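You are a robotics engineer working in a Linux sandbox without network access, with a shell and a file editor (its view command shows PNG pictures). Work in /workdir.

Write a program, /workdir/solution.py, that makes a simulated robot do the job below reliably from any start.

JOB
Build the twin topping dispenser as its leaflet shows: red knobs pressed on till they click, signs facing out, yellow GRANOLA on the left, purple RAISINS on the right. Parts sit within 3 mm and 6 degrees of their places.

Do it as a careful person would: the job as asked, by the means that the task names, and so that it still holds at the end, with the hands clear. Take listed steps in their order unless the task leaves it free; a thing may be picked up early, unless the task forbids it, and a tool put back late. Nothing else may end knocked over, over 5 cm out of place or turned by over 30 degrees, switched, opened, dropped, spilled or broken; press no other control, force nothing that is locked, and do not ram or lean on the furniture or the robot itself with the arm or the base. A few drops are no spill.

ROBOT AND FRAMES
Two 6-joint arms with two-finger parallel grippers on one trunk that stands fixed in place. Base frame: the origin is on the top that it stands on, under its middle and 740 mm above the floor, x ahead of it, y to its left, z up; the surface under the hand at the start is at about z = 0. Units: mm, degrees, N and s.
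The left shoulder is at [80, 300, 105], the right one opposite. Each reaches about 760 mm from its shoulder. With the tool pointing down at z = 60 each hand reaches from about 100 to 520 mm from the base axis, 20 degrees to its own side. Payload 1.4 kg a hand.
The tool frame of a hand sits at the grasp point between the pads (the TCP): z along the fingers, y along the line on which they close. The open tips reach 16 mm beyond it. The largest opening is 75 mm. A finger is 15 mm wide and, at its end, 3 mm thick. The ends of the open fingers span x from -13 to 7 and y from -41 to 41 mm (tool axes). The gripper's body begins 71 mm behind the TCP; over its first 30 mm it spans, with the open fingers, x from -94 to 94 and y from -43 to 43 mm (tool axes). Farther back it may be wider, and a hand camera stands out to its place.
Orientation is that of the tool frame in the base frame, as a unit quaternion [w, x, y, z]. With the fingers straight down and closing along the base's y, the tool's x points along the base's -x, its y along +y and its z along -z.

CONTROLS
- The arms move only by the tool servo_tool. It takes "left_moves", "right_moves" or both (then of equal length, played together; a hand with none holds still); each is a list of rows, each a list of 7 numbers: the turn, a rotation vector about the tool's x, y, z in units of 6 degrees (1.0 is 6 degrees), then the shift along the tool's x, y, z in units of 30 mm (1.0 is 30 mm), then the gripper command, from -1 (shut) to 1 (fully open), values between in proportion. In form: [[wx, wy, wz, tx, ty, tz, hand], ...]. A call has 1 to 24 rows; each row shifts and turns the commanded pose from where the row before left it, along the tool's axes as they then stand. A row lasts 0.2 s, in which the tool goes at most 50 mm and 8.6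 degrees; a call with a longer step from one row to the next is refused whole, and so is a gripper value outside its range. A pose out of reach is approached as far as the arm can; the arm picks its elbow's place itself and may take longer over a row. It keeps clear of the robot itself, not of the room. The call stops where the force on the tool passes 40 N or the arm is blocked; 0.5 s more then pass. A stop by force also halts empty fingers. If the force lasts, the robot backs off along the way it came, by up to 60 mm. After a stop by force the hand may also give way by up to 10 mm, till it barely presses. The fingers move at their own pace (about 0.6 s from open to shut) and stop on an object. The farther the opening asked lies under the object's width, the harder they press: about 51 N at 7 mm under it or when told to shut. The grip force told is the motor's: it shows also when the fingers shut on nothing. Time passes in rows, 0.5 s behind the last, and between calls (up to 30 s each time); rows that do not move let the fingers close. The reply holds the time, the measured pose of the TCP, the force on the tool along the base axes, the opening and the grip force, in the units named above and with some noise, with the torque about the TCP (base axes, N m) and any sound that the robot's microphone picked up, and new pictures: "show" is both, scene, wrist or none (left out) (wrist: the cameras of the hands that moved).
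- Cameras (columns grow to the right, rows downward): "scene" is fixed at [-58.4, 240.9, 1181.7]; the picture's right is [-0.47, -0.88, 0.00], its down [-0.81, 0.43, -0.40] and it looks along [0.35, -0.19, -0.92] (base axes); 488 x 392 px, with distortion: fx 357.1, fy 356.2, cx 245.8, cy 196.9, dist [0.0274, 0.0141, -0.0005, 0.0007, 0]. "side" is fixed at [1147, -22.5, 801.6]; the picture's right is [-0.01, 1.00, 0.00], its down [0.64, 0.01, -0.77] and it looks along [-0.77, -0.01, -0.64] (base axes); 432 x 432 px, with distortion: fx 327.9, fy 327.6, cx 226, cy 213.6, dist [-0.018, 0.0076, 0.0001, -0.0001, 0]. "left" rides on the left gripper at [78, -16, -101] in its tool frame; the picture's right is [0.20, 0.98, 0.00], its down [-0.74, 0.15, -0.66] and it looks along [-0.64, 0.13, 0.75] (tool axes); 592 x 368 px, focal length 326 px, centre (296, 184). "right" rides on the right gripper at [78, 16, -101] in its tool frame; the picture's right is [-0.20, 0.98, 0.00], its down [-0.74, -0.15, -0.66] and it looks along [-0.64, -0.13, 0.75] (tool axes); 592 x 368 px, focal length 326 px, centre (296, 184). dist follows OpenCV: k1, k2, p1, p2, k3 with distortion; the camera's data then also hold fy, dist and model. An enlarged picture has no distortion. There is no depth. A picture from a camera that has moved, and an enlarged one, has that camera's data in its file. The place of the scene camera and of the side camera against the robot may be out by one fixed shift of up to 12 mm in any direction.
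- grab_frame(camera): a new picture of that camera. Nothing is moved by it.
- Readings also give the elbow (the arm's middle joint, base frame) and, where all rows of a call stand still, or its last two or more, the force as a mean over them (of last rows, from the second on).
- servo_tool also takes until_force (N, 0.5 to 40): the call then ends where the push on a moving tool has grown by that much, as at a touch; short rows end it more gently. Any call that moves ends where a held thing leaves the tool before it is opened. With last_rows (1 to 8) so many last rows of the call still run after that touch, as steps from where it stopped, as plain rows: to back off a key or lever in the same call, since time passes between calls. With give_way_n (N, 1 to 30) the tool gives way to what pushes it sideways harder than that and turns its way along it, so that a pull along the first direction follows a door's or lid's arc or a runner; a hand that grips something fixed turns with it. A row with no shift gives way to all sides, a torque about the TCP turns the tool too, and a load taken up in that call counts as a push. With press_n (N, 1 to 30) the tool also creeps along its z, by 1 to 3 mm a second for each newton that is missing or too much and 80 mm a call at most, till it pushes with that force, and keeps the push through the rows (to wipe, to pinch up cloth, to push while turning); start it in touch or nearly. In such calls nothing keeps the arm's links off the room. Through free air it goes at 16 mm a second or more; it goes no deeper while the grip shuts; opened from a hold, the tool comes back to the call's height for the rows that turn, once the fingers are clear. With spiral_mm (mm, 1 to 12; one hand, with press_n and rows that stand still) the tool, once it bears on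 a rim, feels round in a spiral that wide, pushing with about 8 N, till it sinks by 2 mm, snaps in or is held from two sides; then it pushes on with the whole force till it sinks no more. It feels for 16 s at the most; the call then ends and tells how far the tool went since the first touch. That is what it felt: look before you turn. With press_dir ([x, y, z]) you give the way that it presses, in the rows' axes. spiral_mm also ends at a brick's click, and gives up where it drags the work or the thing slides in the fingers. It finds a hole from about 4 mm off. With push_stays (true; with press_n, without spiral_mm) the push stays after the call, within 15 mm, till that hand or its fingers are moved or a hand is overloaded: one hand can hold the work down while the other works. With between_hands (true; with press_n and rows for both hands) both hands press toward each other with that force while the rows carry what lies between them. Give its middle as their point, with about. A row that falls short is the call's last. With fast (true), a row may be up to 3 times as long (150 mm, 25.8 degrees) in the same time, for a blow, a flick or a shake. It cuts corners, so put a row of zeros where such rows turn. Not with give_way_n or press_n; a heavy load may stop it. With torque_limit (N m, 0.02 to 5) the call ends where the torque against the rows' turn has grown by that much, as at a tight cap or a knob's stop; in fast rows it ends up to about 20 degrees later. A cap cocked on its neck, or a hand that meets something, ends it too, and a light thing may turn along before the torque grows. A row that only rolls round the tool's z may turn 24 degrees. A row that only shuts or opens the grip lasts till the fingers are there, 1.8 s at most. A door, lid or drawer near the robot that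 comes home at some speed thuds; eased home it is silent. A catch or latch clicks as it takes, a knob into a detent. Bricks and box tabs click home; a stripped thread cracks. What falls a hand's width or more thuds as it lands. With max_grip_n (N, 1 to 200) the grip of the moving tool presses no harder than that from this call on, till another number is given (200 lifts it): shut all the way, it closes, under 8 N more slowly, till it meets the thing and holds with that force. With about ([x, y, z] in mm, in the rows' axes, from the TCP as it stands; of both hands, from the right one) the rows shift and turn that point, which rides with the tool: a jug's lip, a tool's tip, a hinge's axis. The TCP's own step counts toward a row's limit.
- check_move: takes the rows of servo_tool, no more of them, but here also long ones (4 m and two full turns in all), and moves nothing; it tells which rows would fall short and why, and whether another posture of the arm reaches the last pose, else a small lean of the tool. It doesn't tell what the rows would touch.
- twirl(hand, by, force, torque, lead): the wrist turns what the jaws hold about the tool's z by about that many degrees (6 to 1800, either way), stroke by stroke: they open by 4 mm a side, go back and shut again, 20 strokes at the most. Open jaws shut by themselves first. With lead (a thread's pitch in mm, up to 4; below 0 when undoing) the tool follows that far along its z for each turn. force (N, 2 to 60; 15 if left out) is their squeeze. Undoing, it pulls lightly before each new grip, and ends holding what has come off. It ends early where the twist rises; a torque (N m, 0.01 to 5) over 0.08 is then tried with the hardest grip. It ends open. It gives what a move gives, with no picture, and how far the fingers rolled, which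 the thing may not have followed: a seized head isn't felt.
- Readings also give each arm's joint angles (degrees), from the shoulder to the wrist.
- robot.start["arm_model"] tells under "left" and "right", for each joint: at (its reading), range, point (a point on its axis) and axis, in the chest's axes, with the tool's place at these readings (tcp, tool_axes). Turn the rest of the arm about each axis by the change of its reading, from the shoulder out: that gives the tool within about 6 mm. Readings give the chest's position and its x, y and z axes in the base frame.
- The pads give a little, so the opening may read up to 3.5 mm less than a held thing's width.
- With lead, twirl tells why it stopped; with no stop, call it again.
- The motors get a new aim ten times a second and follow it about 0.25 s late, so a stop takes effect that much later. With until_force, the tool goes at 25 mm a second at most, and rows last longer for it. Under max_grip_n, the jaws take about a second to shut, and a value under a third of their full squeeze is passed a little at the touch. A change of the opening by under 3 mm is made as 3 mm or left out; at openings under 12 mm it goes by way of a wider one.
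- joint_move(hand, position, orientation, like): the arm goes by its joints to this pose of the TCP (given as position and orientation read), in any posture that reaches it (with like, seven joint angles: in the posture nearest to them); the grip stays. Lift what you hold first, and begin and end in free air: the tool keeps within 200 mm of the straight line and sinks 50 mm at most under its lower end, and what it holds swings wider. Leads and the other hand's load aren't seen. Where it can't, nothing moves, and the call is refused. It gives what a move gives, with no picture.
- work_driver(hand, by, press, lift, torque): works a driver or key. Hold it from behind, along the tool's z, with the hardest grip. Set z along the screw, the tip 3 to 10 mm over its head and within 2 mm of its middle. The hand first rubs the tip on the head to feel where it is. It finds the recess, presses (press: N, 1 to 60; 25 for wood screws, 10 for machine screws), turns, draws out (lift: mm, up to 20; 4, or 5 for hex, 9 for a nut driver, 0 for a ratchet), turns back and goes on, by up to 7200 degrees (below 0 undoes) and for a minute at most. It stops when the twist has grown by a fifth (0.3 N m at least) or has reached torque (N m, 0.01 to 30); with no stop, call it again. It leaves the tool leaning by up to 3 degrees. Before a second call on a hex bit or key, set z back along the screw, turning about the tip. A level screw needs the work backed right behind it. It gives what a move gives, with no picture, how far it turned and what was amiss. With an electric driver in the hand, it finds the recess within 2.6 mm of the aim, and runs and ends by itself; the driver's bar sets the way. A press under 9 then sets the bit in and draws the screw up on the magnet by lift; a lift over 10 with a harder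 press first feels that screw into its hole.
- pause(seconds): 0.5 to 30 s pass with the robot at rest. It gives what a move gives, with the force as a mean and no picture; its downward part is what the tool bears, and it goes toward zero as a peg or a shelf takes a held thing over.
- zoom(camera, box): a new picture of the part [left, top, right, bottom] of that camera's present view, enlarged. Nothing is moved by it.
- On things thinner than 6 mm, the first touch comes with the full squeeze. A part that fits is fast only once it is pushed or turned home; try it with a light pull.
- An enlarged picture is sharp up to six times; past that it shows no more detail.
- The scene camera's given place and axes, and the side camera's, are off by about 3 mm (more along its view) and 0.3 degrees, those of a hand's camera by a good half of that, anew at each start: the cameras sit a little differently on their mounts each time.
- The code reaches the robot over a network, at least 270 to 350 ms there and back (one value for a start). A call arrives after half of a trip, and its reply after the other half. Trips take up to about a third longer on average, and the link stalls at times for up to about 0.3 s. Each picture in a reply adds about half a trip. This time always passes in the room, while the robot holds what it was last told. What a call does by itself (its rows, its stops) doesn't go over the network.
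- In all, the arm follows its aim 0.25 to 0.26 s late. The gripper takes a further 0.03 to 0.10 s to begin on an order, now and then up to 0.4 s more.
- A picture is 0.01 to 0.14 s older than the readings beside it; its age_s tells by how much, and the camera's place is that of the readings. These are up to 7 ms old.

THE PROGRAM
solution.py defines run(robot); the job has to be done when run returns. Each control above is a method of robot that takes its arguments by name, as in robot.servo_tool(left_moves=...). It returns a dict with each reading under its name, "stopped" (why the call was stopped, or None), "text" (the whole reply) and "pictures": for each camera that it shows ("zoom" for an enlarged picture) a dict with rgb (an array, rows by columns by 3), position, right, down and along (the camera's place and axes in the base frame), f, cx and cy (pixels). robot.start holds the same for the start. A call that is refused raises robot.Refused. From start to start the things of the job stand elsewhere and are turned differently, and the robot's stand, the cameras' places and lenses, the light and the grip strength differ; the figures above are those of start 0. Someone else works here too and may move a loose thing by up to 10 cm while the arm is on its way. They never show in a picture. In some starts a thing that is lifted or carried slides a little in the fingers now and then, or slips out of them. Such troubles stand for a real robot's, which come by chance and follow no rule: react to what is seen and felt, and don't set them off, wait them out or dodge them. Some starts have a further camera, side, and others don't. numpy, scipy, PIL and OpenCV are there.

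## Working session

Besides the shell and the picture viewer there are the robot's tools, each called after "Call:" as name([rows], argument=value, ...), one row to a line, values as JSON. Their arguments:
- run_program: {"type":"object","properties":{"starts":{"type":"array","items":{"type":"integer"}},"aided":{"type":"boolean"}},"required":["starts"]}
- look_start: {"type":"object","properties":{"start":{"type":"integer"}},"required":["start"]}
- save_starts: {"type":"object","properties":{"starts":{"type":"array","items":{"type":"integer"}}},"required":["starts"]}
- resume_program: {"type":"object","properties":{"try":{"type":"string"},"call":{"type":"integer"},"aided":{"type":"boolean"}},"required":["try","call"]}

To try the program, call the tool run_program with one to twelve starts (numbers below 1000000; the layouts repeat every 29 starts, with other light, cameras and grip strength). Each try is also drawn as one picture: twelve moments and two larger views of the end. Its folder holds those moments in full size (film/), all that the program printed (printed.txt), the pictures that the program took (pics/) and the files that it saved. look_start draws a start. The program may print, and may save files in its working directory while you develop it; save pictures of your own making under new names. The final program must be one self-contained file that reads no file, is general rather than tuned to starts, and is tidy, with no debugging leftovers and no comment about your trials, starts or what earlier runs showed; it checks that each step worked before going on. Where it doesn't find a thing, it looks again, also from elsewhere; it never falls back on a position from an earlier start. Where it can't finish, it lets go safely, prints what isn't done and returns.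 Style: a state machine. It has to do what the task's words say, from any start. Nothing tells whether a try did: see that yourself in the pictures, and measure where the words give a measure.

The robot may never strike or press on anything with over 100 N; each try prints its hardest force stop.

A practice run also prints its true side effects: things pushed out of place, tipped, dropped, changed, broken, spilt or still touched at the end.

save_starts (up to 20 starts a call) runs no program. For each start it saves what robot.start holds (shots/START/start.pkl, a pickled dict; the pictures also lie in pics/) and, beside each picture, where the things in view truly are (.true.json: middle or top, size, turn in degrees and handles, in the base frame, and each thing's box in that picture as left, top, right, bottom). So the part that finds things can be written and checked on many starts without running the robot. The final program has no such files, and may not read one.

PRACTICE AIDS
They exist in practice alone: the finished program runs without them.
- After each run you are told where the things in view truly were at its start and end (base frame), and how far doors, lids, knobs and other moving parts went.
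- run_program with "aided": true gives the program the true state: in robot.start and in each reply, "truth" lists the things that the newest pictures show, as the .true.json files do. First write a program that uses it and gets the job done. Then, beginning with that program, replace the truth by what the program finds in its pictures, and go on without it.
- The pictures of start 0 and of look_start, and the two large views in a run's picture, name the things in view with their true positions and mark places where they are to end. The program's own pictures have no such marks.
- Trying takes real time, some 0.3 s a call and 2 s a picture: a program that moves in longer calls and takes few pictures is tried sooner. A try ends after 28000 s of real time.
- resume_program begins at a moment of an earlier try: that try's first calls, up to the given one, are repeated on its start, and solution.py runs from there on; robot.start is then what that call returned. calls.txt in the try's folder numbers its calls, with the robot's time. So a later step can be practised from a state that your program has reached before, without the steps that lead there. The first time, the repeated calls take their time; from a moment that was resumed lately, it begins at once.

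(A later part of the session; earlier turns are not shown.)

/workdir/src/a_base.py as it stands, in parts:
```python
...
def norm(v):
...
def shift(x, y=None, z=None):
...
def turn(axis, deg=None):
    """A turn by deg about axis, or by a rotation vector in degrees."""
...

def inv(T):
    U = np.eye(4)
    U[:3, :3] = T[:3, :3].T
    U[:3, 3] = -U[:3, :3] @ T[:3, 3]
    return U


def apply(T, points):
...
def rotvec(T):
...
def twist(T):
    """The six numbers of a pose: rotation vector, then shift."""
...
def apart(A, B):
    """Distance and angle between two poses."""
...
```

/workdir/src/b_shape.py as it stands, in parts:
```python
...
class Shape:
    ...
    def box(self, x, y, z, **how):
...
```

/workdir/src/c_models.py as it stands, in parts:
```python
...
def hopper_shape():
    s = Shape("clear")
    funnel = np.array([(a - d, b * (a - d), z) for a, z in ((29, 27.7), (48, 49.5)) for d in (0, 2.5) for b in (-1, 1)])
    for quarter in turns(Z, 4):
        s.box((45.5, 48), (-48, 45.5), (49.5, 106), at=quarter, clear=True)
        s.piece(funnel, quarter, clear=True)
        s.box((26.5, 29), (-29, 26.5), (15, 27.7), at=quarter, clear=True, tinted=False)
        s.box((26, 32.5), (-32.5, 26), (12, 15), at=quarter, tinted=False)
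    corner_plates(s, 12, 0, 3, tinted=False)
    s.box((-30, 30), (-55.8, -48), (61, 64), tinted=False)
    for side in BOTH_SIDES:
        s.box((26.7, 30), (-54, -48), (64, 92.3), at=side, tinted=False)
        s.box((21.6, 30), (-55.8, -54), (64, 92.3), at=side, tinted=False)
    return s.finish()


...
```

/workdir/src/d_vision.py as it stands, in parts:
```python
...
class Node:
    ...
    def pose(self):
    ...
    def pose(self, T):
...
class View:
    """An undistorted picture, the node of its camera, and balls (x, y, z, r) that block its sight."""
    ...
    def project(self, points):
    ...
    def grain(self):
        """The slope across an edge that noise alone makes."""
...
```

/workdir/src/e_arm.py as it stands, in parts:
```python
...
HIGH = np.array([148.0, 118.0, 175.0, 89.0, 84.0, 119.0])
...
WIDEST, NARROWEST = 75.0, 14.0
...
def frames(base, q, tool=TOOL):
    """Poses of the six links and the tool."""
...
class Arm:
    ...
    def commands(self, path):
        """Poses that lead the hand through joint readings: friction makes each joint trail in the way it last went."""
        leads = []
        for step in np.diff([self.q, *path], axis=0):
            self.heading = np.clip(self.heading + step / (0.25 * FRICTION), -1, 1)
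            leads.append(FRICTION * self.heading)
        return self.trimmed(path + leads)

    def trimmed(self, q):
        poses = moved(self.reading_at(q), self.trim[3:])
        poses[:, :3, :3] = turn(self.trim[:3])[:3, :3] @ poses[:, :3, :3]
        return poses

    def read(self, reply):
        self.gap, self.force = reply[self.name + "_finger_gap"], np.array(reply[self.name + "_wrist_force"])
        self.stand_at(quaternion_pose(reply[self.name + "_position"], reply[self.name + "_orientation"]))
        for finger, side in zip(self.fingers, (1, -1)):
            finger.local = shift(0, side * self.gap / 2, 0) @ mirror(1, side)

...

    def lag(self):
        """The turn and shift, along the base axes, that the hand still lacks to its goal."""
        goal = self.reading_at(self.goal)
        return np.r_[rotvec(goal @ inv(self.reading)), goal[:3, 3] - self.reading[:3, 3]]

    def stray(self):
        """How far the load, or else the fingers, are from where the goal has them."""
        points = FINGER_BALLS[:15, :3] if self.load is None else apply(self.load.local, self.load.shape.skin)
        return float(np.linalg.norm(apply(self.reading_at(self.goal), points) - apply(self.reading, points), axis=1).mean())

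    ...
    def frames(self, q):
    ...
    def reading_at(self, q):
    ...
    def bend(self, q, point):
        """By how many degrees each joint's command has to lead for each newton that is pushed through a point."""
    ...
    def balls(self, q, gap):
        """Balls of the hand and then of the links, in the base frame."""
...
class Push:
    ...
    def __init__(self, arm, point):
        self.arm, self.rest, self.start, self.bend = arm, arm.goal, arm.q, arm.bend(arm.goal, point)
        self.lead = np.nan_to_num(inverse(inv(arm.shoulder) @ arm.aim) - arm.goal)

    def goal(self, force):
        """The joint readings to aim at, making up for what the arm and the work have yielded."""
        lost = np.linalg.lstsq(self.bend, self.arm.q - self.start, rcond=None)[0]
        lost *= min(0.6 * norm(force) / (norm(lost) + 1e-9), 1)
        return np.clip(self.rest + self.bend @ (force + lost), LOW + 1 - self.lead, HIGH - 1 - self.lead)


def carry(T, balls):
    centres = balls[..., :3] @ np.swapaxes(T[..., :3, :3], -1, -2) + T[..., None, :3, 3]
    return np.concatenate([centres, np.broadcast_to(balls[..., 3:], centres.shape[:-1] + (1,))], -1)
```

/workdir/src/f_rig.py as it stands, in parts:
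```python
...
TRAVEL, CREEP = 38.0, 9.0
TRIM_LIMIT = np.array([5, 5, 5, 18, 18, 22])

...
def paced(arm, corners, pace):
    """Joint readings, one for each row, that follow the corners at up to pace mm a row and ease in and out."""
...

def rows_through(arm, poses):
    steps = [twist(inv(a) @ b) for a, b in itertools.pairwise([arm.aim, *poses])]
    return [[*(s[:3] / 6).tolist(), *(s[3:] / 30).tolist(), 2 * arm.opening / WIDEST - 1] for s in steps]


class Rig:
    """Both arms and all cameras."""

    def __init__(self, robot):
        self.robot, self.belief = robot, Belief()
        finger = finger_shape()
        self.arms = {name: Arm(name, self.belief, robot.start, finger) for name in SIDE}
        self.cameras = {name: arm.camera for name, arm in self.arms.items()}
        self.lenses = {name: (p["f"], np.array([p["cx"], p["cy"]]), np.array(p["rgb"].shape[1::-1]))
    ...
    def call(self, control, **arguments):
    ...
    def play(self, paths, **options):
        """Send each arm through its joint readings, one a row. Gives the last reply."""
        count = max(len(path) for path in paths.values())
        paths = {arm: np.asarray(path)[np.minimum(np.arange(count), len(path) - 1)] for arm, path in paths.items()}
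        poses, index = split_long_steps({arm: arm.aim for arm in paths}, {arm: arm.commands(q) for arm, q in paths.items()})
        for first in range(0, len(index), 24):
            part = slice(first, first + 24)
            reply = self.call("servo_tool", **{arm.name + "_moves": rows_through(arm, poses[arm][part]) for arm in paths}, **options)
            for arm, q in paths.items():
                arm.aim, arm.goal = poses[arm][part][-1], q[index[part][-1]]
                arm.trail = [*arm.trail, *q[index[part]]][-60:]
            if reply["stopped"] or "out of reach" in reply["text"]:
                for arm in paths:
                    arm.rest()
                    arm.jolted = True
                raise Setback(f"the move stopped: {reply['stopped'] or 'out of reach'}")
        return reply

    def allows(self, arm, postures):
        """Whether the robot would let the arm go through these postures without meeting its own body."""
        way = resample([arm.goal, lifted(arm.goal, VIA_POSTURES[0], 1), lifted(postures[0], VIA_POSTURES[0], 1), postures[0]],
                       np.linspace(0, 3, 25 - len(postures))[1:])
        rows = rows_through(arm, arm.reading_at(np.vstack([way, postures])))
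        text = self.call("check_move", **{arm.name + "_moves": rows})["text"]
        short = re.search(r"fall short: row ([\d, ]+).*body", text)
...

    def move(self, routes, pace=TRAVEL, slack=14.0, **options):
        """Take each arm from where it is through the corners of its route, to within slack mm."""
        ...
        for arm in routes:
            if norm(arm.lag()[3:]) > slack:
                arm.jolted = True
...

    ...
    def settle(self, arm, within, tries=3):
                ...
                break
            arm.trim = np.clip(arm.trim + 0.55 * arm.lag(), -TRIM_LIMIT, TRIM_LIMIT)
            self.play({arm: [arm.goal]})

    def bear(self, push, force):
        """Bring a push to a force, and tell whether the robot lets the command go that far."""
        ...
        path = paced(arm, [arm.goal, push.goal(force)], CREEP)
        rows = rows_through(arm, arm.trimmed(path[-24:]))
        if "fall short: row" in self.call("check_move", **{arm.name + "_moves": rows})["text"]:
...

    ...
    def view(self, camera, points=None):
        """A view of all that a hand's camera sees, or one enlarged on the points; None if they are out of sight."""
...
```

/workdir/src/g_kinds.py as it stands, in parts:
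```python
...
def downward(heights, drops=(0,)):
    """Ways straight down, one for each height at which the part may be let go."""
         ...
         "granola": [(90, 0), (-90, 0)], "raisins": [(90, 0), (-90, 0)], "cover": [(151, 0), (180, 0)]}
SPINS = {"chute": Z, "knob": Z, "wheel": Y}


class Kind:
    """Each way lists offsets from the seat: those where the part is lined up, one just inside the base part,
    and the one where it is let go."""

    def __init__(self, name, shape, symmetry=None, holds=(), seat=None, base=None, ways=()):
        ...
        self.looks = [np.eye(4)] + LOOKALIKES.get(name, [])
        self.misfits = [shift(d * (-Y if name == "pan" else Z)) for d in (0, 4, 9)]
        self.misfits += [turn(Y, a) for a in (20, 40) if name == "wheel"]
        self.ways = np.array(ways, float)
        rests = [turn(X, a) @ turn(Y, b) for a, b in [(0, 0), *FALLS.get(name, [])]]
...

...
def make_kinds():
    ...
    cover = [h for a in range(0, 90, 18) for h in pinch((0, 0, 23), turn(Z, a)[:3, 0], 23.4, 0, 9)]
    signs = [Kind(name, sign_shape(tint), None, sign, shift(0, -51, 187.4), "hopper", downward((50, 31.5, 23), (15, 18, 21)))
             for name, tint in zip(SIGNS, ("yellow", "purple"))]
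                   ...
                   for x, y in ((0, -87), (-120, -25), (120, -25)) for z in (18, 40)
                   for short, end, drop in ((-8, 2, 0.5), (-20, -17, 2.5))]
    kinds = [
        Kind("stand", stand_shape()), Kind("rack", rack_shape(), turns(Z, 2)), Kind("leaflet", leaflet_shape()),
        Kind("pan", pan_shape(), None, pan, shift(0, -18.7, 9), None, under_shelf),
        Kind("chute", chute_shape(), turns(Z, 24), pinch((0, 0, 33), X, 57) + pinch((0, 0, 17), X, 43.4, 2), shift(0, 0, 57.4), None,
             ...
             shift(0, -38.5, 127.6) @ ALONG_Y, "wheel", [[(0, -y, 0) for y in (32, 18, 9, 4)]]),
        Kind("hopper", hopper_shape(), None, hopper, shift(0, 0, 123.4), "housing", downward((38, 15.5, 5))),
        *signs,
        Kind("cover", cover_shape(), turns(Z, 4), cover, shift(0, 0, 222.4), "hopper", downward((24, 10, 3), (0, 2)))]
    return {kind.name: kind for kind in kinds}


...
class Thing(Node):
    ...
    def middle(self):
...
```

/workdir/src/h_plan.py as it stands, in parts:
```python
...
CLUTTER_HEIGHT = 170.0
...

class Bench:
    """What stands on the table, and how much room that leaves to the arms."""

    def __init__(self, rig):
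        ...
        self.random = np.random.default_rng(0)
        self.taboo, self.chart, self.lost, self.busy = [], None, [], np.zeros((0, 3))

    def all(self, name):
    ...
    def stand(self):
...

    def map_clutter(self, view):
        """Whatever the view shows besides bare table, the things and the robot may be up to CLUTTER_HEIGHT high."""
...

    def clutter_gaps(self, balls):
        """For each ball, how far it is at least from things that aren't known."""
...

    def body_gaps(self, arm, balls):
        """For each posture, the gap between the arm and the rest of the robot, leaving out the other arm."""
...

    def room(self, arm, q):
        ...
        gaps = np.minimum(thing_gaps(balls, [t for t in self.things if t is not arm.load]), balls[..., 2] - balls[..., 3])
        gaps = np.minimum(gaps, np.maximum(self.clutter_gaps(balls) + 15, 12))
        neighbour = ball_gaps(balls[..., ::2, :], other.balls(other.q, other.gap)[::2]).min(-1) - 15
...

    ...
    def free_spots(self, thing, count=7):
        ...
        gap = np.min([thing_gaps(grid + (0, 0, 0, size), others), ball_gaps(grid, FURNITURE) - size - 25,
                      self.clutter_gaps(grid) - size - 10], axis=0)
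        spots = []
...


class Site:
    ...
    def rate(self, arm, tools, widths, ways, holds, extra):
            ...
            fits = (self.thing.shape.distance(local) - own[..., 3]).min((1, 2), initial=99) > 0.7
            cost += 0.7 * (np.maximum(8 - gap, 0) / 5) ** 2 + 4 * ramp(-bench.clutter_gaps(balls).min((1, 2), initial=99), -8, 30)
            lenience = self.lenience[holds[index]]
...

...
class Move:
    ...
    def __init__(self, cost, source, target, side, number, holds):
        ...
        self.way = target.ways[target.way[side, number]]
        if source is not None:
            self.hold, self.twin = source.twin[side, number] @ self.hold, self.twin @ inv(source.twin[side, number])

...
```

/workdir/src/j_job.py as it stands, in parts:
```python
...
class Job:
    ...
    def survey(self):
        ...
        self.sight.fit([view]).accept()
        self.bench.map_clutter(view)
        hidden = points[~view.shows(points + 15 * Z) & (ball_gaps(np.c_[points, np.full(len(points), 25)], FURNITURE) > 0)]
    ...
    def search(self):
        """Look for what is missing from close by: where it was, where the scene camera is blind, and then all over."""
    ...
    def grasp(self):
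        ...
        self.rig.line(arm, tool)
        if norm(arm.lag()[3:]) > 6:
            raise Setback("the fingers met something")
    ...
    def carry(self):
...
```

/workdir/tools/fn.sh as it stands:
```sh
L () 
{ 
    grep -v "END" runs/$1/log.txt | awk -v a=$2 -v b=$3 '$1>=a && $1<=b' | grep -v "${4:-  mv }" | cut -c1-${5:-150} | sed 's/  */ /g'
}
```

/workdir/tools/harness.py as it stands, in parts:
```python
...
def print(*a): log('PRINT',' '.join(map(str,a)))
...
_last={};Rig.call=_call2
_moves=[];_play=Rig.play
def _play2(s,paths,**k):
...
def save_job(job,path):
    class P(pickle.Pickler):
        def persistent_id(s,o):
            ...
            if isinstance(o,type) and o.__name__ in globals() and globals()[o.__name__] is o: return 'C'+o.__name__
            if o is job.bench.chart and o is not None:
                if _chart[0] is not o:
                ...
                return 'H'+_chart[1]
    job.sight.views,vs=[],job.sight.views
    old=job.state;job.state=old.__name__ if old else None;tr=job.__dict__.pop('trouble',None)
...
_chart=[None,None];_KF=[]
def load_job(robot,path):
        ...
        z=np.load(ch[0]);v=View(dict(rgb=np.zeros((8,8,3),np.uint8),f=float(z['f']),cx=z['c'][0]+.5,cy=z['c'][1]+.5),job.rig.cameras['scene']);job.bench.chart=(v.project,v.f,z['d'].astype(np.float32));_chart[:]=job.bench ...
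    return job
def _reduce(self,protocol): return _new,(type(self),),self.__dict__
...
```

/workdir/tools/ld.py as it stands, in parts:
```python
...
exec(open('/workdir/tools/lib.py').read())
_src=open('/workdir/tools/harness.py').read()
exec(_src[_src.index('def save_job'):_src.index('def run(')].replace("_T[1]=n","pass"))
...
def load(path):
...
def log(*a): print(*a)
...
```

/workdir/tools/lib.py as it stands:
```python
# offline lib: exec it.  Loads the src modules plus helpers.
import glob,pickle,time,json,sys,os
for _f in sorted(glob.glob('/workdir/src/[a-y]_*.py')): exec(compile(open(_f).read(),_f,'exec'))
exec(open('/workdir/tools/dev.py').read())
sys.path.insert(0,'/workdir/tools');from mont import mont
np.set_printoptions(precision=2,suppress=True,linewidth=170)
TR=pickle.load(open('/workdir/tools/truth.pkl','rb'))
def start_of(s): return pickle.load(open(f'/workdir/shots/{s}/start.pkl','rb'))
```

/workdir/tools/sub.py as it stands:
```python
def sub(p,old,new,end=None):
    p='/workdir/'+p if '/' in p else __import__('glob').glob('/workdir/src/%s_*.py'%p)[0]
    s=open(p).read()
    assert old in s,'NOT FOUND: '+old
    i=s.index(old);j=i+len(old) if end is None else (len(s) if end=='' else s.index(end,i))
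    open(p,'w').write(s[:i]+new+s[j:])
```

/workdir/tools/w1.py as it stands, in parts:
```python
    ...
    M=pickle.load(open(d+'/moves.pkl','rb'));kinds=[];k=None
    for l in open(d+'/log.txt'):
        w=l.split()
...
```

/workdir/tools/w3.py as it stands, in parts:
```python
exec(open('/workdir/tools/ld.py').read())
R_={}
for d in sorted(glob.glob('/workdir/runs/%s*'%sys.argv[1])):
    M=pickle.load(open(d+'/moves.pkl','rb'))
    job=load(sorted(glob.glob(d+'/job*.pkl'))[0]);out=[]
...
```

View /workdir/v/a.png

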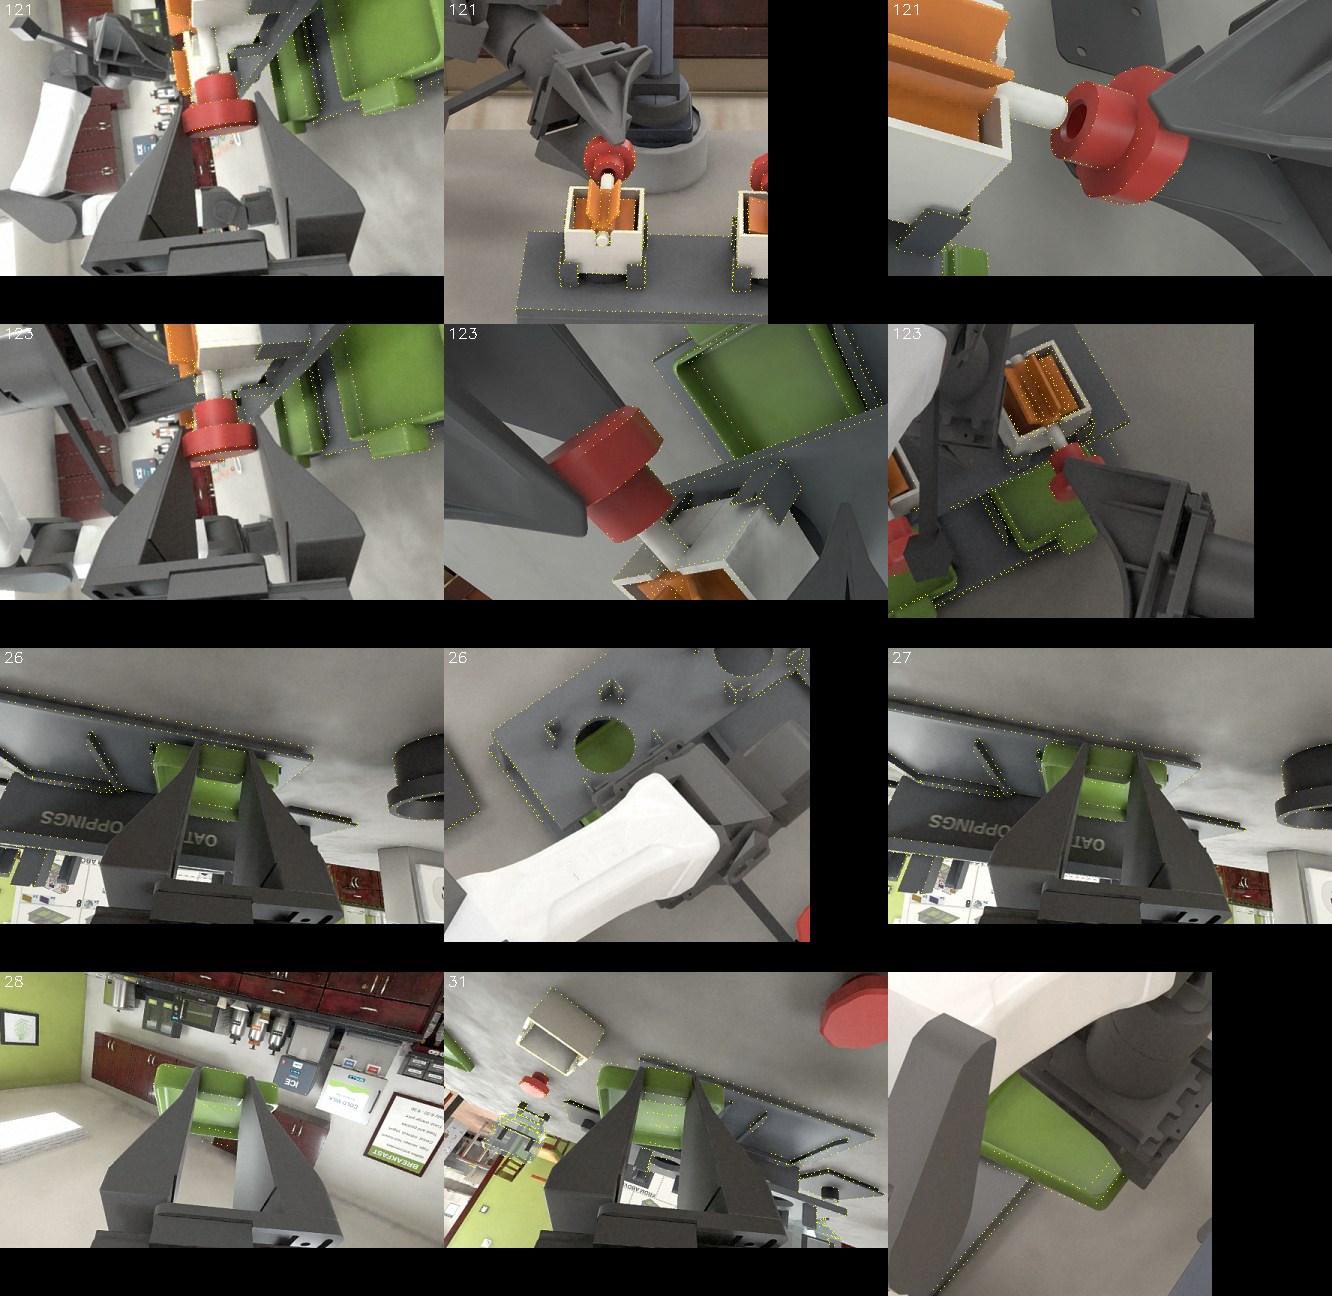

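```bash
cd /workdir; cat > tools/w4.py <<'E'
exec(open('/workdir/tools/ld.py').read())
for d in sorted(glob.glob('/workdir/runs/%s*'%sys.argv[1])):
    Ls=[l for l in open(d+'/log.txt')];M=pickle.load(open(d+'/moves.pkl','rb'));mi=np.cumsum([' mv ' in l for l in Ls])-1;cnt=0
    for i,l in enumerate(Ls):
        if '== press' in l and cnt<int(sys.argv[2]):
            cnt+=1;c=l.split()[1][1:];job=load(d+'/job%s.pkl'%c);arm=job.move.arm;Rs=job.bench.stand.pose[:3,:3];H=arm.hand.pose
            print(d[-7:],l.split()[0],arm.name[0],'st',job.station,'brace',job.hold is not None,'toolz',(H[:3,2]@Rs).round(1),'y',(H[:3,1]@Rs).round(1),'q',arm.q.round())
            s='';R0=arm.reading;kn=apply(inv(H),job.move.thing.pose[:3,3])
            for j in range(i+1,len(Ls)):
                if '==' in Ls[j]: break
                if 'snap' in Ls[j] and 'HEARD' in Ls[j]: s+=' SNAP'
                if ' mv '+arm.name[0] in Ls[j]:
                    F=np.array(eval(re.sub(r'\s+',',',re.search(r'F \[\s*(.*?)\s*\]',Ls[j])[1])));T=arm.reading_at(M[mi[j]][4])
                    s+='|%s r%s d%s'%(' '.join('%.0f'%x for x in -F@Rs),','.join('%.0f'%x for x in rotvec(T@inv(R0))@Rs),'%.0f'%((apply(T,kn)-apply(R0,kn))@Rs)[1])
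            p=s.split('|');print('   ','|'.join(p[2::2] if len(sys.argv)<4 else p),'SNAP' if 'SNAP' in s else '', '@'+p[[k for k,x in enumerate(p) if 'SNAP' in x][0]+1] if 'SNAP' in s else '')
E
python tools/w4.py 028 3
```

```text
_start0 962.5 r st 0 brace True toolz [-0.1  0.8 -0.6] y [-1.   0.   0.2] q [ 88.  16.  92.  56. -54.  95.]
    -0 7 -4 r1,-1,-1 d8|-1 13 -7 r1,-1,-1 d9|-4 15 -7 r2,-2,-1 d11 SNAP @-4 15 -7 r2,-2,-1 d11
_start0 1073.6 r st 1 brace True toolz [-0.7  0.7 -0.2] y [ 0.3 -0.  -1. ] q [101. -23. 167. -34. -57. -78.]
    4 6 -4 r0,-2,-1 d4|6 6 -7 r0,-2,-1 d4|3 15 -9 r0,-3,-1 d7|4 17 -11 r0,-4,-1 d8|-1 23 -15 r0,-4,-0 d9|-1 -1 0 r0,0,1 d-2  
_start0 1131.8 r st 1 brace True toolz [-0.7  0.7 -0.2] y [ 0.3 -0.  -1. ] q [100. -24. 167. -33. -56. -78.]
    2 4 -4 r0,-2,-1 d4|1 10 -8 r0,-2,-1 d5|7 10 -8 r0,-3,-1 d5|-0 21 -12 r0,-4,-0 d7|2 26 -13 r0,-5,-0 d8|-2 -0 -2 r-0,0,1 d-1  
start10 722.1 l st 0 brace True toolz [ 0.6  0.7 -0.3] y [ 0.5 -0.   0.9] q [-95. -18. 157. -25.  39. 102.]
    -4 3 -3 r-0,0,1 d4|-1 8 -6 r-1,1,1 d5|-2 14 -8 r-1,1,1 d5 SNAP|-0 -0 0 r0,-1,-1 d0 SNAP @-3 15 -10 r-1,1,0 d6
start10 872.5 l st 1 brace True toolz [ 0.4  0.5 -0.8] y [-0.9 -0.  -0.5] q [-81.  11.  97.  32.  16. -63.]
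    -1 8 -5 r1,1,1 d7|-1 12 -7 r1,1,1 d8|-1 18 -9 r1,2,2 d9 SNAP|1 -0 1 r0,0,0 d1 SNAP @-1 19 -12 r1,2,2 d10
_start3 947.4 l st 0 brace True toolz [-0.3  0.8 -0.5] y [-0.9 -0.   0.5] q [-16. -37. 146.  23. -45.  61.]
    -1 5 -1 r0,-1,-2 d5|2 11 -6 r1,-1,-2 d6|2 10 -7 r1,-1,-2 d7 SNAP @2 10 -7 r1,-1,-2 d7
_start3 1096.5 l st 1 brace True toolz [ 0.   0.3 -1. ] y [-1. -0. -0.] q [-56. -22. 120.  68. -12.  23.]
    1 10 -6 r1,-1,-0 d6|-0 11 -7 r1,-1,-0 d8|-1 18 -7 r2,-1,-0 d9 SNAP|-1 -0 1 r0,-0,-0 d1 SNAP @-2 21 -9 r2,-1,-1 d11
_start5 868.3 l st 0 brace True toolz [ 0.2  0.7 -0.7] y [ 1.  -0.   0.3] q [-80.  -5. 129.  38.  41.  99.]
    -1 7 -3 r1,-0,1 d6|2 12 -6 r1,-0,1 d7|-1 16 -8 r1,-0,1 d9 SNAP @-1 16 -8 r1,-0,1 d9
_start5 963.2 l st 1 brace True toolz [ 0.2  0.7 -0.7] y [ 1.  -0.   0.3] q [-83.  23.  95.  47.  42.  95.]
    3 7 -2 r1,0,1 d7|3 13 -5 r1,0,1 d9|-1 18 -9 r1,0,1 d10 SNAP|-0 -0 2 r0,-0,-0 d-0 SNAP @0 20 -10 r1,-0,1 d11
```

```bash
cd /workdir; . tools/fn.sh; L 028_start0 110 230 xxx 130 | grep -v "recover\|mv r" | head -44; python tools/lk.py 028_start0 3 0.75 2 3 7 8:0
```

```text
 112.0 c43 mv l n4 lag [ 0.1 -0.1 -0.2 0.5 -0.5 0.7] F [-0.1 -0.6 0.9] gap 45.0
 113.6 c44 mv l n4 lag [-0.1 0.0 0.1 2.2 -0.1 1.4] F [-0.2 -0.2 0.8] gap 45.0
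 114.7 c45 mv l n1 lag [ 0.1 -0.1 0.2 -0.1 0.7 -0.7] F [ 0.6 0.3 -0.1] gap 45.0
 115.7 c46 mv l n1 lag [ 0.2 0.1 -0.4 -0.5 -0.5 -0.1] F [ 1.2 -1.1 0.4] gap 45.0
 117.2 c47 mv l n1 lag [ 0.0 0.0 0.1 0.4 -0.3 0.9] F [0.5 0.5 0.0] gap 27.2
 119.3 c48 STOP stopped in row 5 (left hand): the held thing left the tool; the commanded pose is now the measured one
 119.3 c48 PRINT grasp: the move stopped: stopped in row 5 (left hand): the held thing left the tool; the commanded pose is now th
 120.4 c49 mv l n1 lag [0.0 0.0 0.0 0.0 0.0 0.1] F [ 0.8 0.6 -0.4] gap 0.0
 122.5 c50 mv l n6 lag [-0.0 1.4 -0.0 -6.2 0.7 -3.7] F [-0.8 0.6 0.5] gap 0.0
 122.5 c50 == survey cpu 13
 127.2 c51 mv l n19 lag [-0.0 -0.0 0.1 0.7 0.7 -0.4] F [0.1 0.8 2.6] gap 0.0
 131.4 c61 == carry pan left st 0 cost 0.5 w 27 [ 0.0 -87.0 40.0] [0.0 2.0 0.5] cpu 16
 131.4 c61 PRINT carry: the pan isn't where it was
 131.4 c61 == survey cpu 16
 131.4 c70 == choose cpu 20
 131.4 c72 == approach pan left st 0 cost 0.4 w 27 [120.0 -25.0 18.0] [0.0 2.0 0.5] cpu 21
 152.6 c73 mv l n16 lag [-0.2 0.2 0.1 -1.6 1.6 0.4] F [0.4 1.7 0.7] gap 45.4
 152.6 c74 look3 le 0.1s d [-0.0 -0.0 -0.0 0.1 -0.2 -0.0] *56/0.63 
 155.2 c75 mv l n6 lag [ 0.0 0.3 0.1 -1.0 0.6 -0.9] F [-0.3 0.2 2.3] gap 45.4
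 155.2 c76 look4 le 0.1s d [-0.0 0.0 -0.2 -0.0 0.1 -0.0] *105/0.53 
 155.2 c76 == grasp pan left st 0 cost 0.4 w 27 [120.0 -25.0 18.0] [0.0 2.0 0.5] cpu 21
 157.4 c77 mv l n4 lag [-0.1 -0.2 -0.2 0.8 0.5 0.8] F [ 0.1 0.3 -0.3] gap 45.4
 159.1 c78 mv l n4 lag [-0.3 -0.3 -0.4 0.5 -0.8 0.2] F [-0.8 0.5 0.5] gap 45.4
 160.2 c79 mv l n1 lag [ 0.2 -0.0 0.3 -0.1 0.1 -0.1] F [ 0.5 -0.4 -0.2] gap 45.4
 161.8 c80 mv l n1 lag [ 0.2 0.1 0.4 -0.2 0.8 -0.3] F [-0.2 -0.4 0.8] gap 27.4
 163.6 c81 mv l n5 lag [ 0.1 -0.5 0.2 3.1 -0.0 1.9] F [-0.1 -0.4 -1.0] gap 27.4
 163.6 c81 == carry pan left st 0 cost 0.4 w 27 [120.0 -25.0 18.0] [0.0 2.0 0.5] cpu 21
 163.6 c82 look5 le 0.1s d [-0.4 0.2 0.7 -1.0 -0.4 0.1] *47/0.59 
 185.9 c87 mv l n46 lag [ 4.3 1.6 0.6 -2.4 15.7 -13.5] F [-1.9 -0.2 3.5] gap 27.2
 185.9 c87 PRINT carry: the left arm is held back
 186.9 c88 mv l n1 lag [ 0.3 -0.0 -0.1 -0.9 0.4 -0.4] F [-0.2 2.6 -0.6] gap 27.2
 189.1 c89 mv l n7 lag [ 0.1 -0.5 0.1 0.5 0.3 0.8] F [ 0.4 1.6 -1.3] gap 27.2
 189.1 c89 == survey cpu 22
 194.8 c90 mv l n24 lag [ 0.6 -0.3 0.3 -0.0 0.6 3.2] F [0.5 1.4 2.5] gap 27.2
 204.1 c101 == carry pan left st 0 cost 0.5 w 27 [ 0.0 -87.0 18.0] [0.0 2.0 0.5] cpu 27
 204.1 c102 CHANGE [ 1.2 -0.0 -0.3 0.3 -1.0 1.9]
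 204.1 c102 look6 le 0.1s d [ 0.4 0.0 -0.1 0.2 -0.0 0.6] *47/0.54 
 204.1 c102 CHANGE [ 1.2 -0.0 -0.3 0.3 -1.0 1.9]
 204.1 c102 look7 le 0.0s d [ 0.4 0.0 -0.1 0.2 -0.0 0.6] *47/0.54 
 219.0 c104 mv l n11 lag [ 1.0 -0.4 0.3 1.0 3.7 3.7] F [0.9 0.9 1.1] gap 27.2
 220.0 c105 mv l n1 lag [ 0.2 -0.4 -0.4 0.2 0.8 -0.0] F [ 0.9 3.0 -0.2] gap 27.2
 220.0 c106 CHANGE [ 1.2 -0.7 0.1 0.0 1.5 -0.3]
 220.0 c106 look8 le 0.1s d [ 0.2 0.2 -0.2 0.1 0.0 0.4] *47/0.42 
 220.0 c107 look9 le+si 0.1s d [ 0.6 -0.3 -0.6 0.6 -0.0 0.9] *132/0.60 
2 pan [-0.01 -0.   -0.17 -0.07  0.06 -0.  ] 93 0.5
3 pan [-0.01 -0.   -0.03  0.06 -0.21 -0.01] 56 0.63
CHANGE [ 1.09 -0.03 -0.25  0.33 -0.95  1.72] 7 pan [ 0.53  0.05 -0.13  0.2  -0.01  0.73] 47 0.5
CHANGE [ 1.23 -0.65  0.19 -0.    1.48 -0.26] 8 pan [ 0.2   0.15 -0.17  0.14  0.01  0.47] 47 0.42
```

View /workdir/v/a.png

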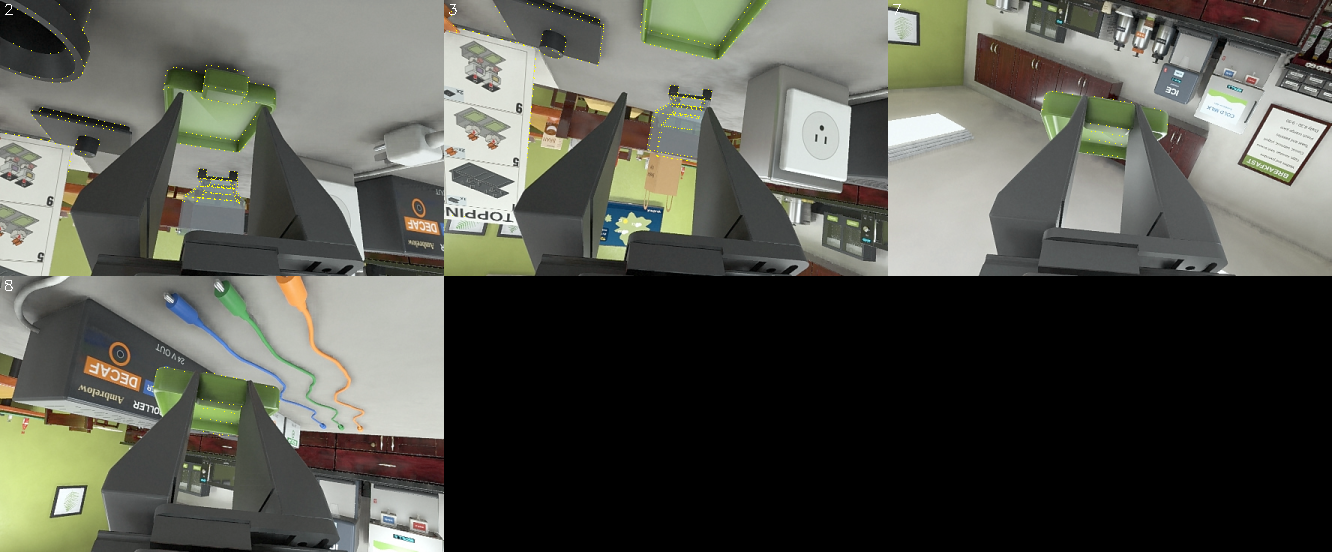

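```bash
cd /workdir; cp -r src /tmp/src028; cat > /tmp/e.py <<'E'
exec(open('/workdir/tools/sub.py').read())
# hopper
sub('c','''        s.box((26.5, 29), (-29, 26.5), (15, 27.7), at=quarter, clear=True, tinted=False)
        s.box((26, 32.5), (-32.5, 26), (12, 15), at=quarter, tinted=False)
''','''        s.box((26.5, 29), (-29, 26.5), (7.8, 27.7), at=quarter, clear=True, tinted=False)
        s.box((29, 32.5), (-32.5, 29), (11.7, 16.2), at=quarter, tinted=False)
''')
sub('g','shift(0, -51, 187.4)','shift(0, -51, 191.6)')
sub('g','shift(0, 0, 123.4), "housing", downward((38, 15.5, 5)))','shift(0, 0, 127.6), "housing", downward((34, 11.5, 2)))')
sub('g','shift(0, 0, 222.4)','shift(0, 0, 226.6)')
sub('g','shift(0, -18.7, 9)','shift(0, -18.7, 9.8)')
sub('g','((-8, 2, 0.5), (-20, -17, 2.5))','((-8, 1.5, 0.7), (-20, -17, 1.5))')
sub('g','''SPINS = {"chute": Z, "knob": Z, "wheel": Y}
''','''SPINS = {"chute": Z, "knob": Z, "wheel": Y}
WEIGHTS = {"hopper": 1.3, "granola": 0.1, "raisins": 0.1}
LEANS = {"pan": hinged((0, 52, 0), X, -1.8)}
MISFITS = {"pan": [shift(0, -4, 0), shift(0, -9, 0), shift(0, 3, 0) @ hinged((0, -52, 0), X, 4.4),
                   shift(3.5, 0, 0) @ hinged((-37, 0, 0), Y, -4.3), shift(-3.5, 0, 0) @ hinged((37, 0, 0), Y, 4.3)],
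           "wheel": [shift(0, 0, 4), shift(0, 0, 9), turn(Y, 20), turn(Y, 40)]}
''')
sub('g','''        self.misfits = [shift(d''','''        self.misfits = [np.eye(4)] + MISFITS.get(name, [shift(0, 0, 4), shift(0, 0, 9)])
        self.weight, self.lean = WEIGHTS.get(name, 0.5), LEANS.get(name, np.eye(4))
''','        self.ways = np.array(ways')
sub('a','''def inv(T):''','''def hinged(point, axis, deg):
    return shift(point) @ turn(axis, deg) @ shift(np.negative(point))


def inv(T):''')
sub('h','''        if source is not None:
            self.hold, self.twin''','''        if target.own_ways:
            self.twin = self.thing.kind.lean @ self.twin
        if source is not None:
            self.hold, self.twin''')
# joint trim, weight
sub('e','''    def trimmed(self, q):''','''    def trimmed(self, q):
        """The poses to ask for, so that the soft joints come to these readings under the load."""
        if self.load is not None:
            middles = carry(self.frames(q)[:, 6] @ self.load.local, self.load.shape.middle[None])[:, 0]
            q = q + self.load.kind.weight * self.bend(q, middles)[..., 2]
        return self.reading_at(np.clip(q + self.trim, LOW - 0.5, HIGH + 0.5))

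''','    def read(self, reply)')
sub('e','''        leads = []
''','''        leads, self.trim = [], self.trim * np.exp(-norm(path[-1] - self.goal) / 150)
''')
sub('e','''    def lag(self):''','''    def lag(self):
        """How many mm the hand still lacks to its goal."""
        return apart(self.reading_at(self.goal), self.reading)[0]

''','    def stray(self)')
sub('f','TRIM_LIMIT = np.array([5, 5, 5, 18, 18, 22])','TRIM_LIMIT = np.array([2, 2.5, 2.5, 6, 5, 5])')
sub('f','arm.trim + 0.55 * arm.lag()','arm.trim + 0.55 * (arm.goal - arm.q)')
sub('f','norm(arm.lag()[3:]) > slack','arm.lag() > slack')
sub('f','slack=14.0','slack=15.0')
sub('j','norm(arm.lag()[3:]) > 6','arm.lag() > 6')
sub('tools/harness.py',"_moves=[];_play","def _lag(a):\n    g=a.reading_at(a.goal);return np.r_[rotvec(g@inv(a.reading)),g[:3,3]-a.reading[:3,3]]\n_moves=[];_play")
s=open('/workdir/tools/harness.py').read().replace('a.lag()','_lag(a)');open('/workdir/tools/harness.py','w').write(s)
# sway in the push
sub('e','''        self.arm, self.rest, self.start, self.bend = arm, arm.goal, arm.q, arm.bend(arm.goal, point)
''','''        self.arm, self.point, self.rest, self.start, self.bend = arm, point, arm.goal, arm.q, arm.bend(arm.goal, point)
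''')
sub('e','''    def goal(self, force):''','''    def goals(self, force, sways):
        """The joint readings to aim at, making up for what the arm and the work have yielded, with the line of the
        force shifted by each of the sways."""
        lost = np.linalg.lstsq(self.bend, self.arm.q - self.start, rcond=None)[0]
        lost *= min(0.6 * norm(force) / (norm(lost) + 1e-9), 1)
        leads = [self.arm.bend(self.rest, self.point + sway) @ (force + lost) for sway in sways]
        return np.clip(self.rest + leads, LOW + 1 - self.lead, HIGH - 1 - self.lead)


''','def carry(T')
sub('f','''    def bear(self, push, force):''','''    def bear(self, push, force, sways=()):
        """Bring a push to a force and sway it, and tell whether the robot lets the command go that far."""
        arm, goals = push.arm, push.goals(force, [np.zeros(3), *sways])
        path = np.vstack([paced(arm, [arm.goal, goals[0]], CREEP), goals[1:]])
''','        rows = rows_through(arm, arm.trimmed')
sub('f','''    def allows(self, arm, postures):
        """Whether the robot would let the arm go through these postures without meeting its own body."""
''','''    def allows(self, arm, postures, opening):
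        """Whether the robot would let the arm go through these postures without meeting its own body."""
''')
sub('f','''        rows = rows_through(arm, arm.reading_at(np.vstack([way, postures])))
''','''        rows = rows_through(arm, arm.reading_at(np.vstack([way, postures])), opening)
''')
sub('f','''def rows_through(arm, poses):''','''def rows_through(arm, poses, opening):
    steps = [twist(inv(a) @ b) for a, b in itertools.pairwise([arm.aim, *poses])]
    return [[*(s[:3] / 6).tolist(), *(s[3:] / 30).tolist(), 2 * float(opening) / WIDEST - 1] for s in steps]


''','class Rig:')
sub('f','''            reply = self.call("servo_tool", **{arm.name + "_moves": rows_through(arm, poses[arm][part]) for arm in paths}, **options)
''','''            moves = {arm.name + "_moves": rows_through(arm, poses[arm][part], arm.opening) for arm in paths}
            reply = self.call("servo_tool", **moves, **options)
''')
sub('f','rows_through(arm, arm.trimmed(path[-24:]))','rows_through(arm, arm.trimmed(path[-24:]), arm.opening)')
# the chart
sub('h','''class Bench:
''','''class Chart:
    """Where the scene camera has seen bare table, and where something unknown of up to CLUTTER_HEIGHT."""

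    LOW, CELL, SIZE = np.array([-400.0, -1200.0]), 4.0, (400, 600)
    UNSEEN, BARE, TAKEN = range(3)

    def __init__(self, camera):
        self.camera, self.cells = camera, np.full(self.SIZE, self.UNSEEN, np.uint8)
        self.measure()

    def measure(self):
        self.distances = [self.CELL * cv2.distanceTransform(np.uint8(free), cv2.DIST_L2, 3)
                          for free in (self.cells != self.TAKEN, self.cells == self.BARE)]

    def update(self, view, things):
        """What the robot hides in this view stays as it was."""
        own = np.zeros(view.sight.shape, np.uint8)
        for thing in things:
            outline = view.project(apply(thing.pose, thing.shape.hull))[0]
            cv2.fillConvexPoly(own, cv2.convexHull(outline.round().astype(np.int32)), 1)
        own, robot = cv2.dilate(own, np.ones((13, 13))), cv2.dilate(np.uint8(view.sight < 9999), np.ones((21, 21)))
        known = robot | own
        levels = cv2.GaussianBlur(view.levels(), (0, 0), 1.0)
        slope = np.hypot(cv2.Sobel(levels, -1, 1, 0), cv2.Sobel(levels, -1, 0, 1)).max(2) / 8
        marks, _ = ndimage.label((slope > max(2.2, 7 * view.grain())) & (known == 0))
        busy = cv2.dilate(np.uint8((np.bincount(marks.ravel()) > 25)[marks] & (marks > 0)), np.ones((7, 7)))
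        areas, _ = ndimage.label((busy | known) == 0)
        rim = cv2.dilate(own, np.ones((5, 5))) > own
        touching = np.bincount(areas[rim], minlength=areas.max() + 1) > 20
        blobs, _ = ndimage.label(~(touching[areas] & (areas > 0)) & (known == 0))
        hugging = np.bincount(blobs[rim], minlength=blobs.max() + 1)
        free = (np.bincount(blobs.ravel()) < 300 + 14 * hugging)[blobs] | (blobs == 0)
        seen = np.uint8(np.where(robot, self.UNSEEN, np.where(free, self.BARE, self.TAKEN)))
        grid = np.dstack([np.moveaxis(np.indices(self.SIZE), 0, -1) * self.CELL + self.LOW, np.zeros(self.SIZE)])
        cells = cv2.remap(seen, np.float32(view.project(grid)[0]), None, cv2.INTER_NEAREST, borderValue=self.TAKEN)
        self.cells = np.where(cells == self.UNSEEN, self.cells, cells)
        self.measure()

    def gaps(self, balls, wary=False):
        """For each ball, how far it is at least from unknown things and, if wary, from table that was never seen."""
        eye = self.camera.pose[:3, 3]
        scale = eye[2] / np.maximum(eye[2] - balls[..., 2], 100)
        shadow = eye[:2] + (balls[..., :2] - eye[:2]) * scale[..., None]
        i, j = np.moveaxis(np.clip((shadow - self.LOW) / self.CELL + 0.5, 0, np.subtract(self.SIZE, 1)).astype(int), -1, 0)
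        aside = self.distances[wary][i, j] / scale
        if not wary:
            aside = np.maximum(aside, 130 - np.hypot(balls[..., 0] - 60, np.abs(balls[..., 1]) - 300))
        return np.maximum(aside, balls[..., 2] - CLUTTER_HEIGHT) - balls[..., 3]


class Bench:
''')
sub('h','''    def map_clutter(self, view):''','','    def body_gaps(self')
sub('h','''        self.taboo, self.chart, self.lost, self.busy = [], None, [], np.zeros((0, 3))
''','''        self.taboo, self.chart, self.lost, self.busy = [], Chart(rig.cameras["scene"]), [], np.zeros((0, 3))
''')
sub('h','self.clutter_gaps(balls) + 15','self.chart.gaps(balls) + 15')
sub('h','self.clutter_gaps(grid) - size - 10','self.chart.gaps(grid, wary=True) - size - 10')
sub('h','-bench.clutter_gaps(balls)','-bench.chart.gaps(balls)')
sub('j','self.bench.map_clutter(view)','self.bench.chart.update(view, self.bench.things)')
sub('tools/harness.py',"            if o is job.bench.chart and o is not None:","""            if o is job.bench.chart.distances: return 'N'
            if o is job.bench.chart.cells:
                if _chart[0] is not o: _chart[:]=o,os.path.abspath('chart%d.npz'%_T[1]);np.savez_compressed(_chart[1],cells=o)
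                return 'H'+_chart[1]
""","    job.sight.views,vs=")
sub('tools/harness.py',"    if ch:\n","""    if not isinstance(job.bench.chart,Chart): job.bench.chart=Chart(job.rig.cameras['scene'])
    if ch:
        z=np.load(ch[0]);c=job.bench.chart
        if 'cells' in z: c.cells=z['cells'];_chart[:]=c.cells,ch[0]
        else:
            v=View(dict(rgb=np.zeros((8,8,3),np.uint8),f=float(z['f']),cx=z['c'][0]+.5,cy=z['c'][1]+.5),job.rig.cameras['scene'])
            grid=np.dstack([np.moveaxis(np.indices(c.SIZE),0,-1)*c.CELL+c.LOW,np.zeros(c.SIZE)]);c.cells=cv2.remap(np.uint8(np.where(z['d']>0,1,2)),np.float32(v.project(grid)[0]),None,cv2.INTER_NEAREST,borderValue=2)
            for a in job.rig.arms.values(): a.trim=np.zeros(6)
        c.measure()
""","    return job")
E
python /tmp/e.py; grep -n "clutter_gaps\|map_clutter\|\.chart" tools/t*.py tools/x*.py | cut -c1-120; cat tools/t3.py tools/x4.py tools/all29.sh
```

```text
tools/t3.py:9:    b.things.append(Thing(b.kinds['leaflet'],flat(552,y,-90)));b.clutter_gaps=lambda balls:np.maximum(np.m
tools/t7.py:7:    b=Bench(rig);S=Sight(b);v=View(unpng(d['pic']),rig.cameras['scene'],rig.blockers('scene'));S.find(v);S
tools/t7.py:8:    print(S.missing(),v.grain());im=v.rgb[...,::-1].copy();im[b.chart[2]==0,2]=255;ims.append(cv2.resize(i
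exec(open('/workdir/tools/lib.py').read())
class R:
    Refused=Exception
_K=make_kinds();make_kinds=lambda:_K
def bench_of(s):
    r=R();r.start=start_of(s);rig=Rig(r);b=Bench(rig)
    for k,T in truth_poses(TR[s]): b.things.append(Thing(b.kinds[k],T))
    y=(b.all('cover')[0].pose[1,3]+b.all('cover')[1].pose[1,3])/2
    b.things.append(Thing(b.kinds['leaflet'],flat(552,y,-90)));b.clutter_gaps=lambda balls:np.maximum(np.minimum(np.minimum(650-balls[...,0],balls[...,1]+760),max(t.middle[1] for t in b.things)+120-balls[...,1]),balls[...,2]-170)-balls[...,3];return b
def tilt(T): return np.degrees(np.arccos(-T[2,2]))
def simulate(s,only=None):
    b=bench_of(s);line='%2d '%s;t0=time.time()
    for step in STEPS:
        for st,name in enumerate(step):
            loose=[t for t in b.all(name) if t.station is None]
            if not loose: loose=[t for t in b.all(name)];loose=[Thing(loose[0].kind,first[name])];b.things+=loose
            S=b.seat(loose[0].kind,st);th=min(loose,key=lambda t:(-1 if st==0 else 1)*np.dot(t.middle,b.stand.pose[:3,0]) *-1)
            if st==0: first={name:th.pose}
            txt=''
            for k in range(4):
                if only and name not in only: break
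                m=plan_move(b,th,st)
                if not np.isfinite(m.cost): txt+='XXX';break
                txt+=m.arm.name[0]
                if m.target.station is not None: txt+='%.0f'%m.cost+('d%d'%m.way[-1,2] if m.way[-1,2]>1 and name!='chute' else '');break
                th.pose=m.target.pose;th.relays+=1
            th.ride_on(b.stand,S);th.station=st
            if name=='knob' and txt and np.isfinite(m.cost):
                a=m.arm;o=b.rig.arms[OTHER[a.name]];q=a.solve(m.target.pose@m.twin@m.hold);old=a.q,a.gap;a.q,a.gap=q,41.;o.opening=0.
                lead=a.bend(q,th.middle)@b.stand.pose[:3,:3]@THRUST;t1=time.time()
                p=plan_brace(b,o,st,a.balls(q+np.outer((0,18,36),lead),41.).reshape(-1,4));a.q,a.gap=old
                txt+=' t%.0f ov%.0f '%(tilt(m.target.pose@m.twin@m.hold),max(np.maximum(q+26*lead-HIGH,LOW-q-26*lead).max(),0))+('B%s%.0fN t%.0f'%(apply(inv(b.stand.pose),p[1])[:2].round().astype(int),p[2],tilt(p[0])) if p else 'none')+' %.1fs'%(time.time()-t1)
            if name=='pan' and txt: m=plan_push(b,th,4-m.way[-1,1]);txt+='P%s%.0f'%(m.arm.name[0],m.cost)
            line+=(name[:3]+':' if st==0 else '/')+txt if txt else ''
        line+=' '
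    print(line,'%.0fs'%(time.time()-t0),flush=True)
if __name__=='__main__':
    print({k:len(v.holds) for k,v in _K.items()})
    for s in eval(sys.argv[1]): simulate(s,sys.argv[2:] or None)
def experiment(job):
    if job.rig.robot.start['t']>0:
        job.rig.__dict__.setdefault('snaps',0);job.__dict__.setdefault('hold',None)
        if _conf.get('state'): job.state=getattr(job,_conf['state'])
    drive(job)
export OMP_NUM_THREADS=1 OPENBLAS_NUM_THREADS=1; t=$1; shift; (python $t 'range(0,29,2)' "$@" > /tmp/a.txt &  python $t 'range(1,29,2)' "$@" > /tmp/b.txt; wait); cat /tmp/a.txt /tmp/b.txt | grep -v "'stand'" | sort -n -s
```

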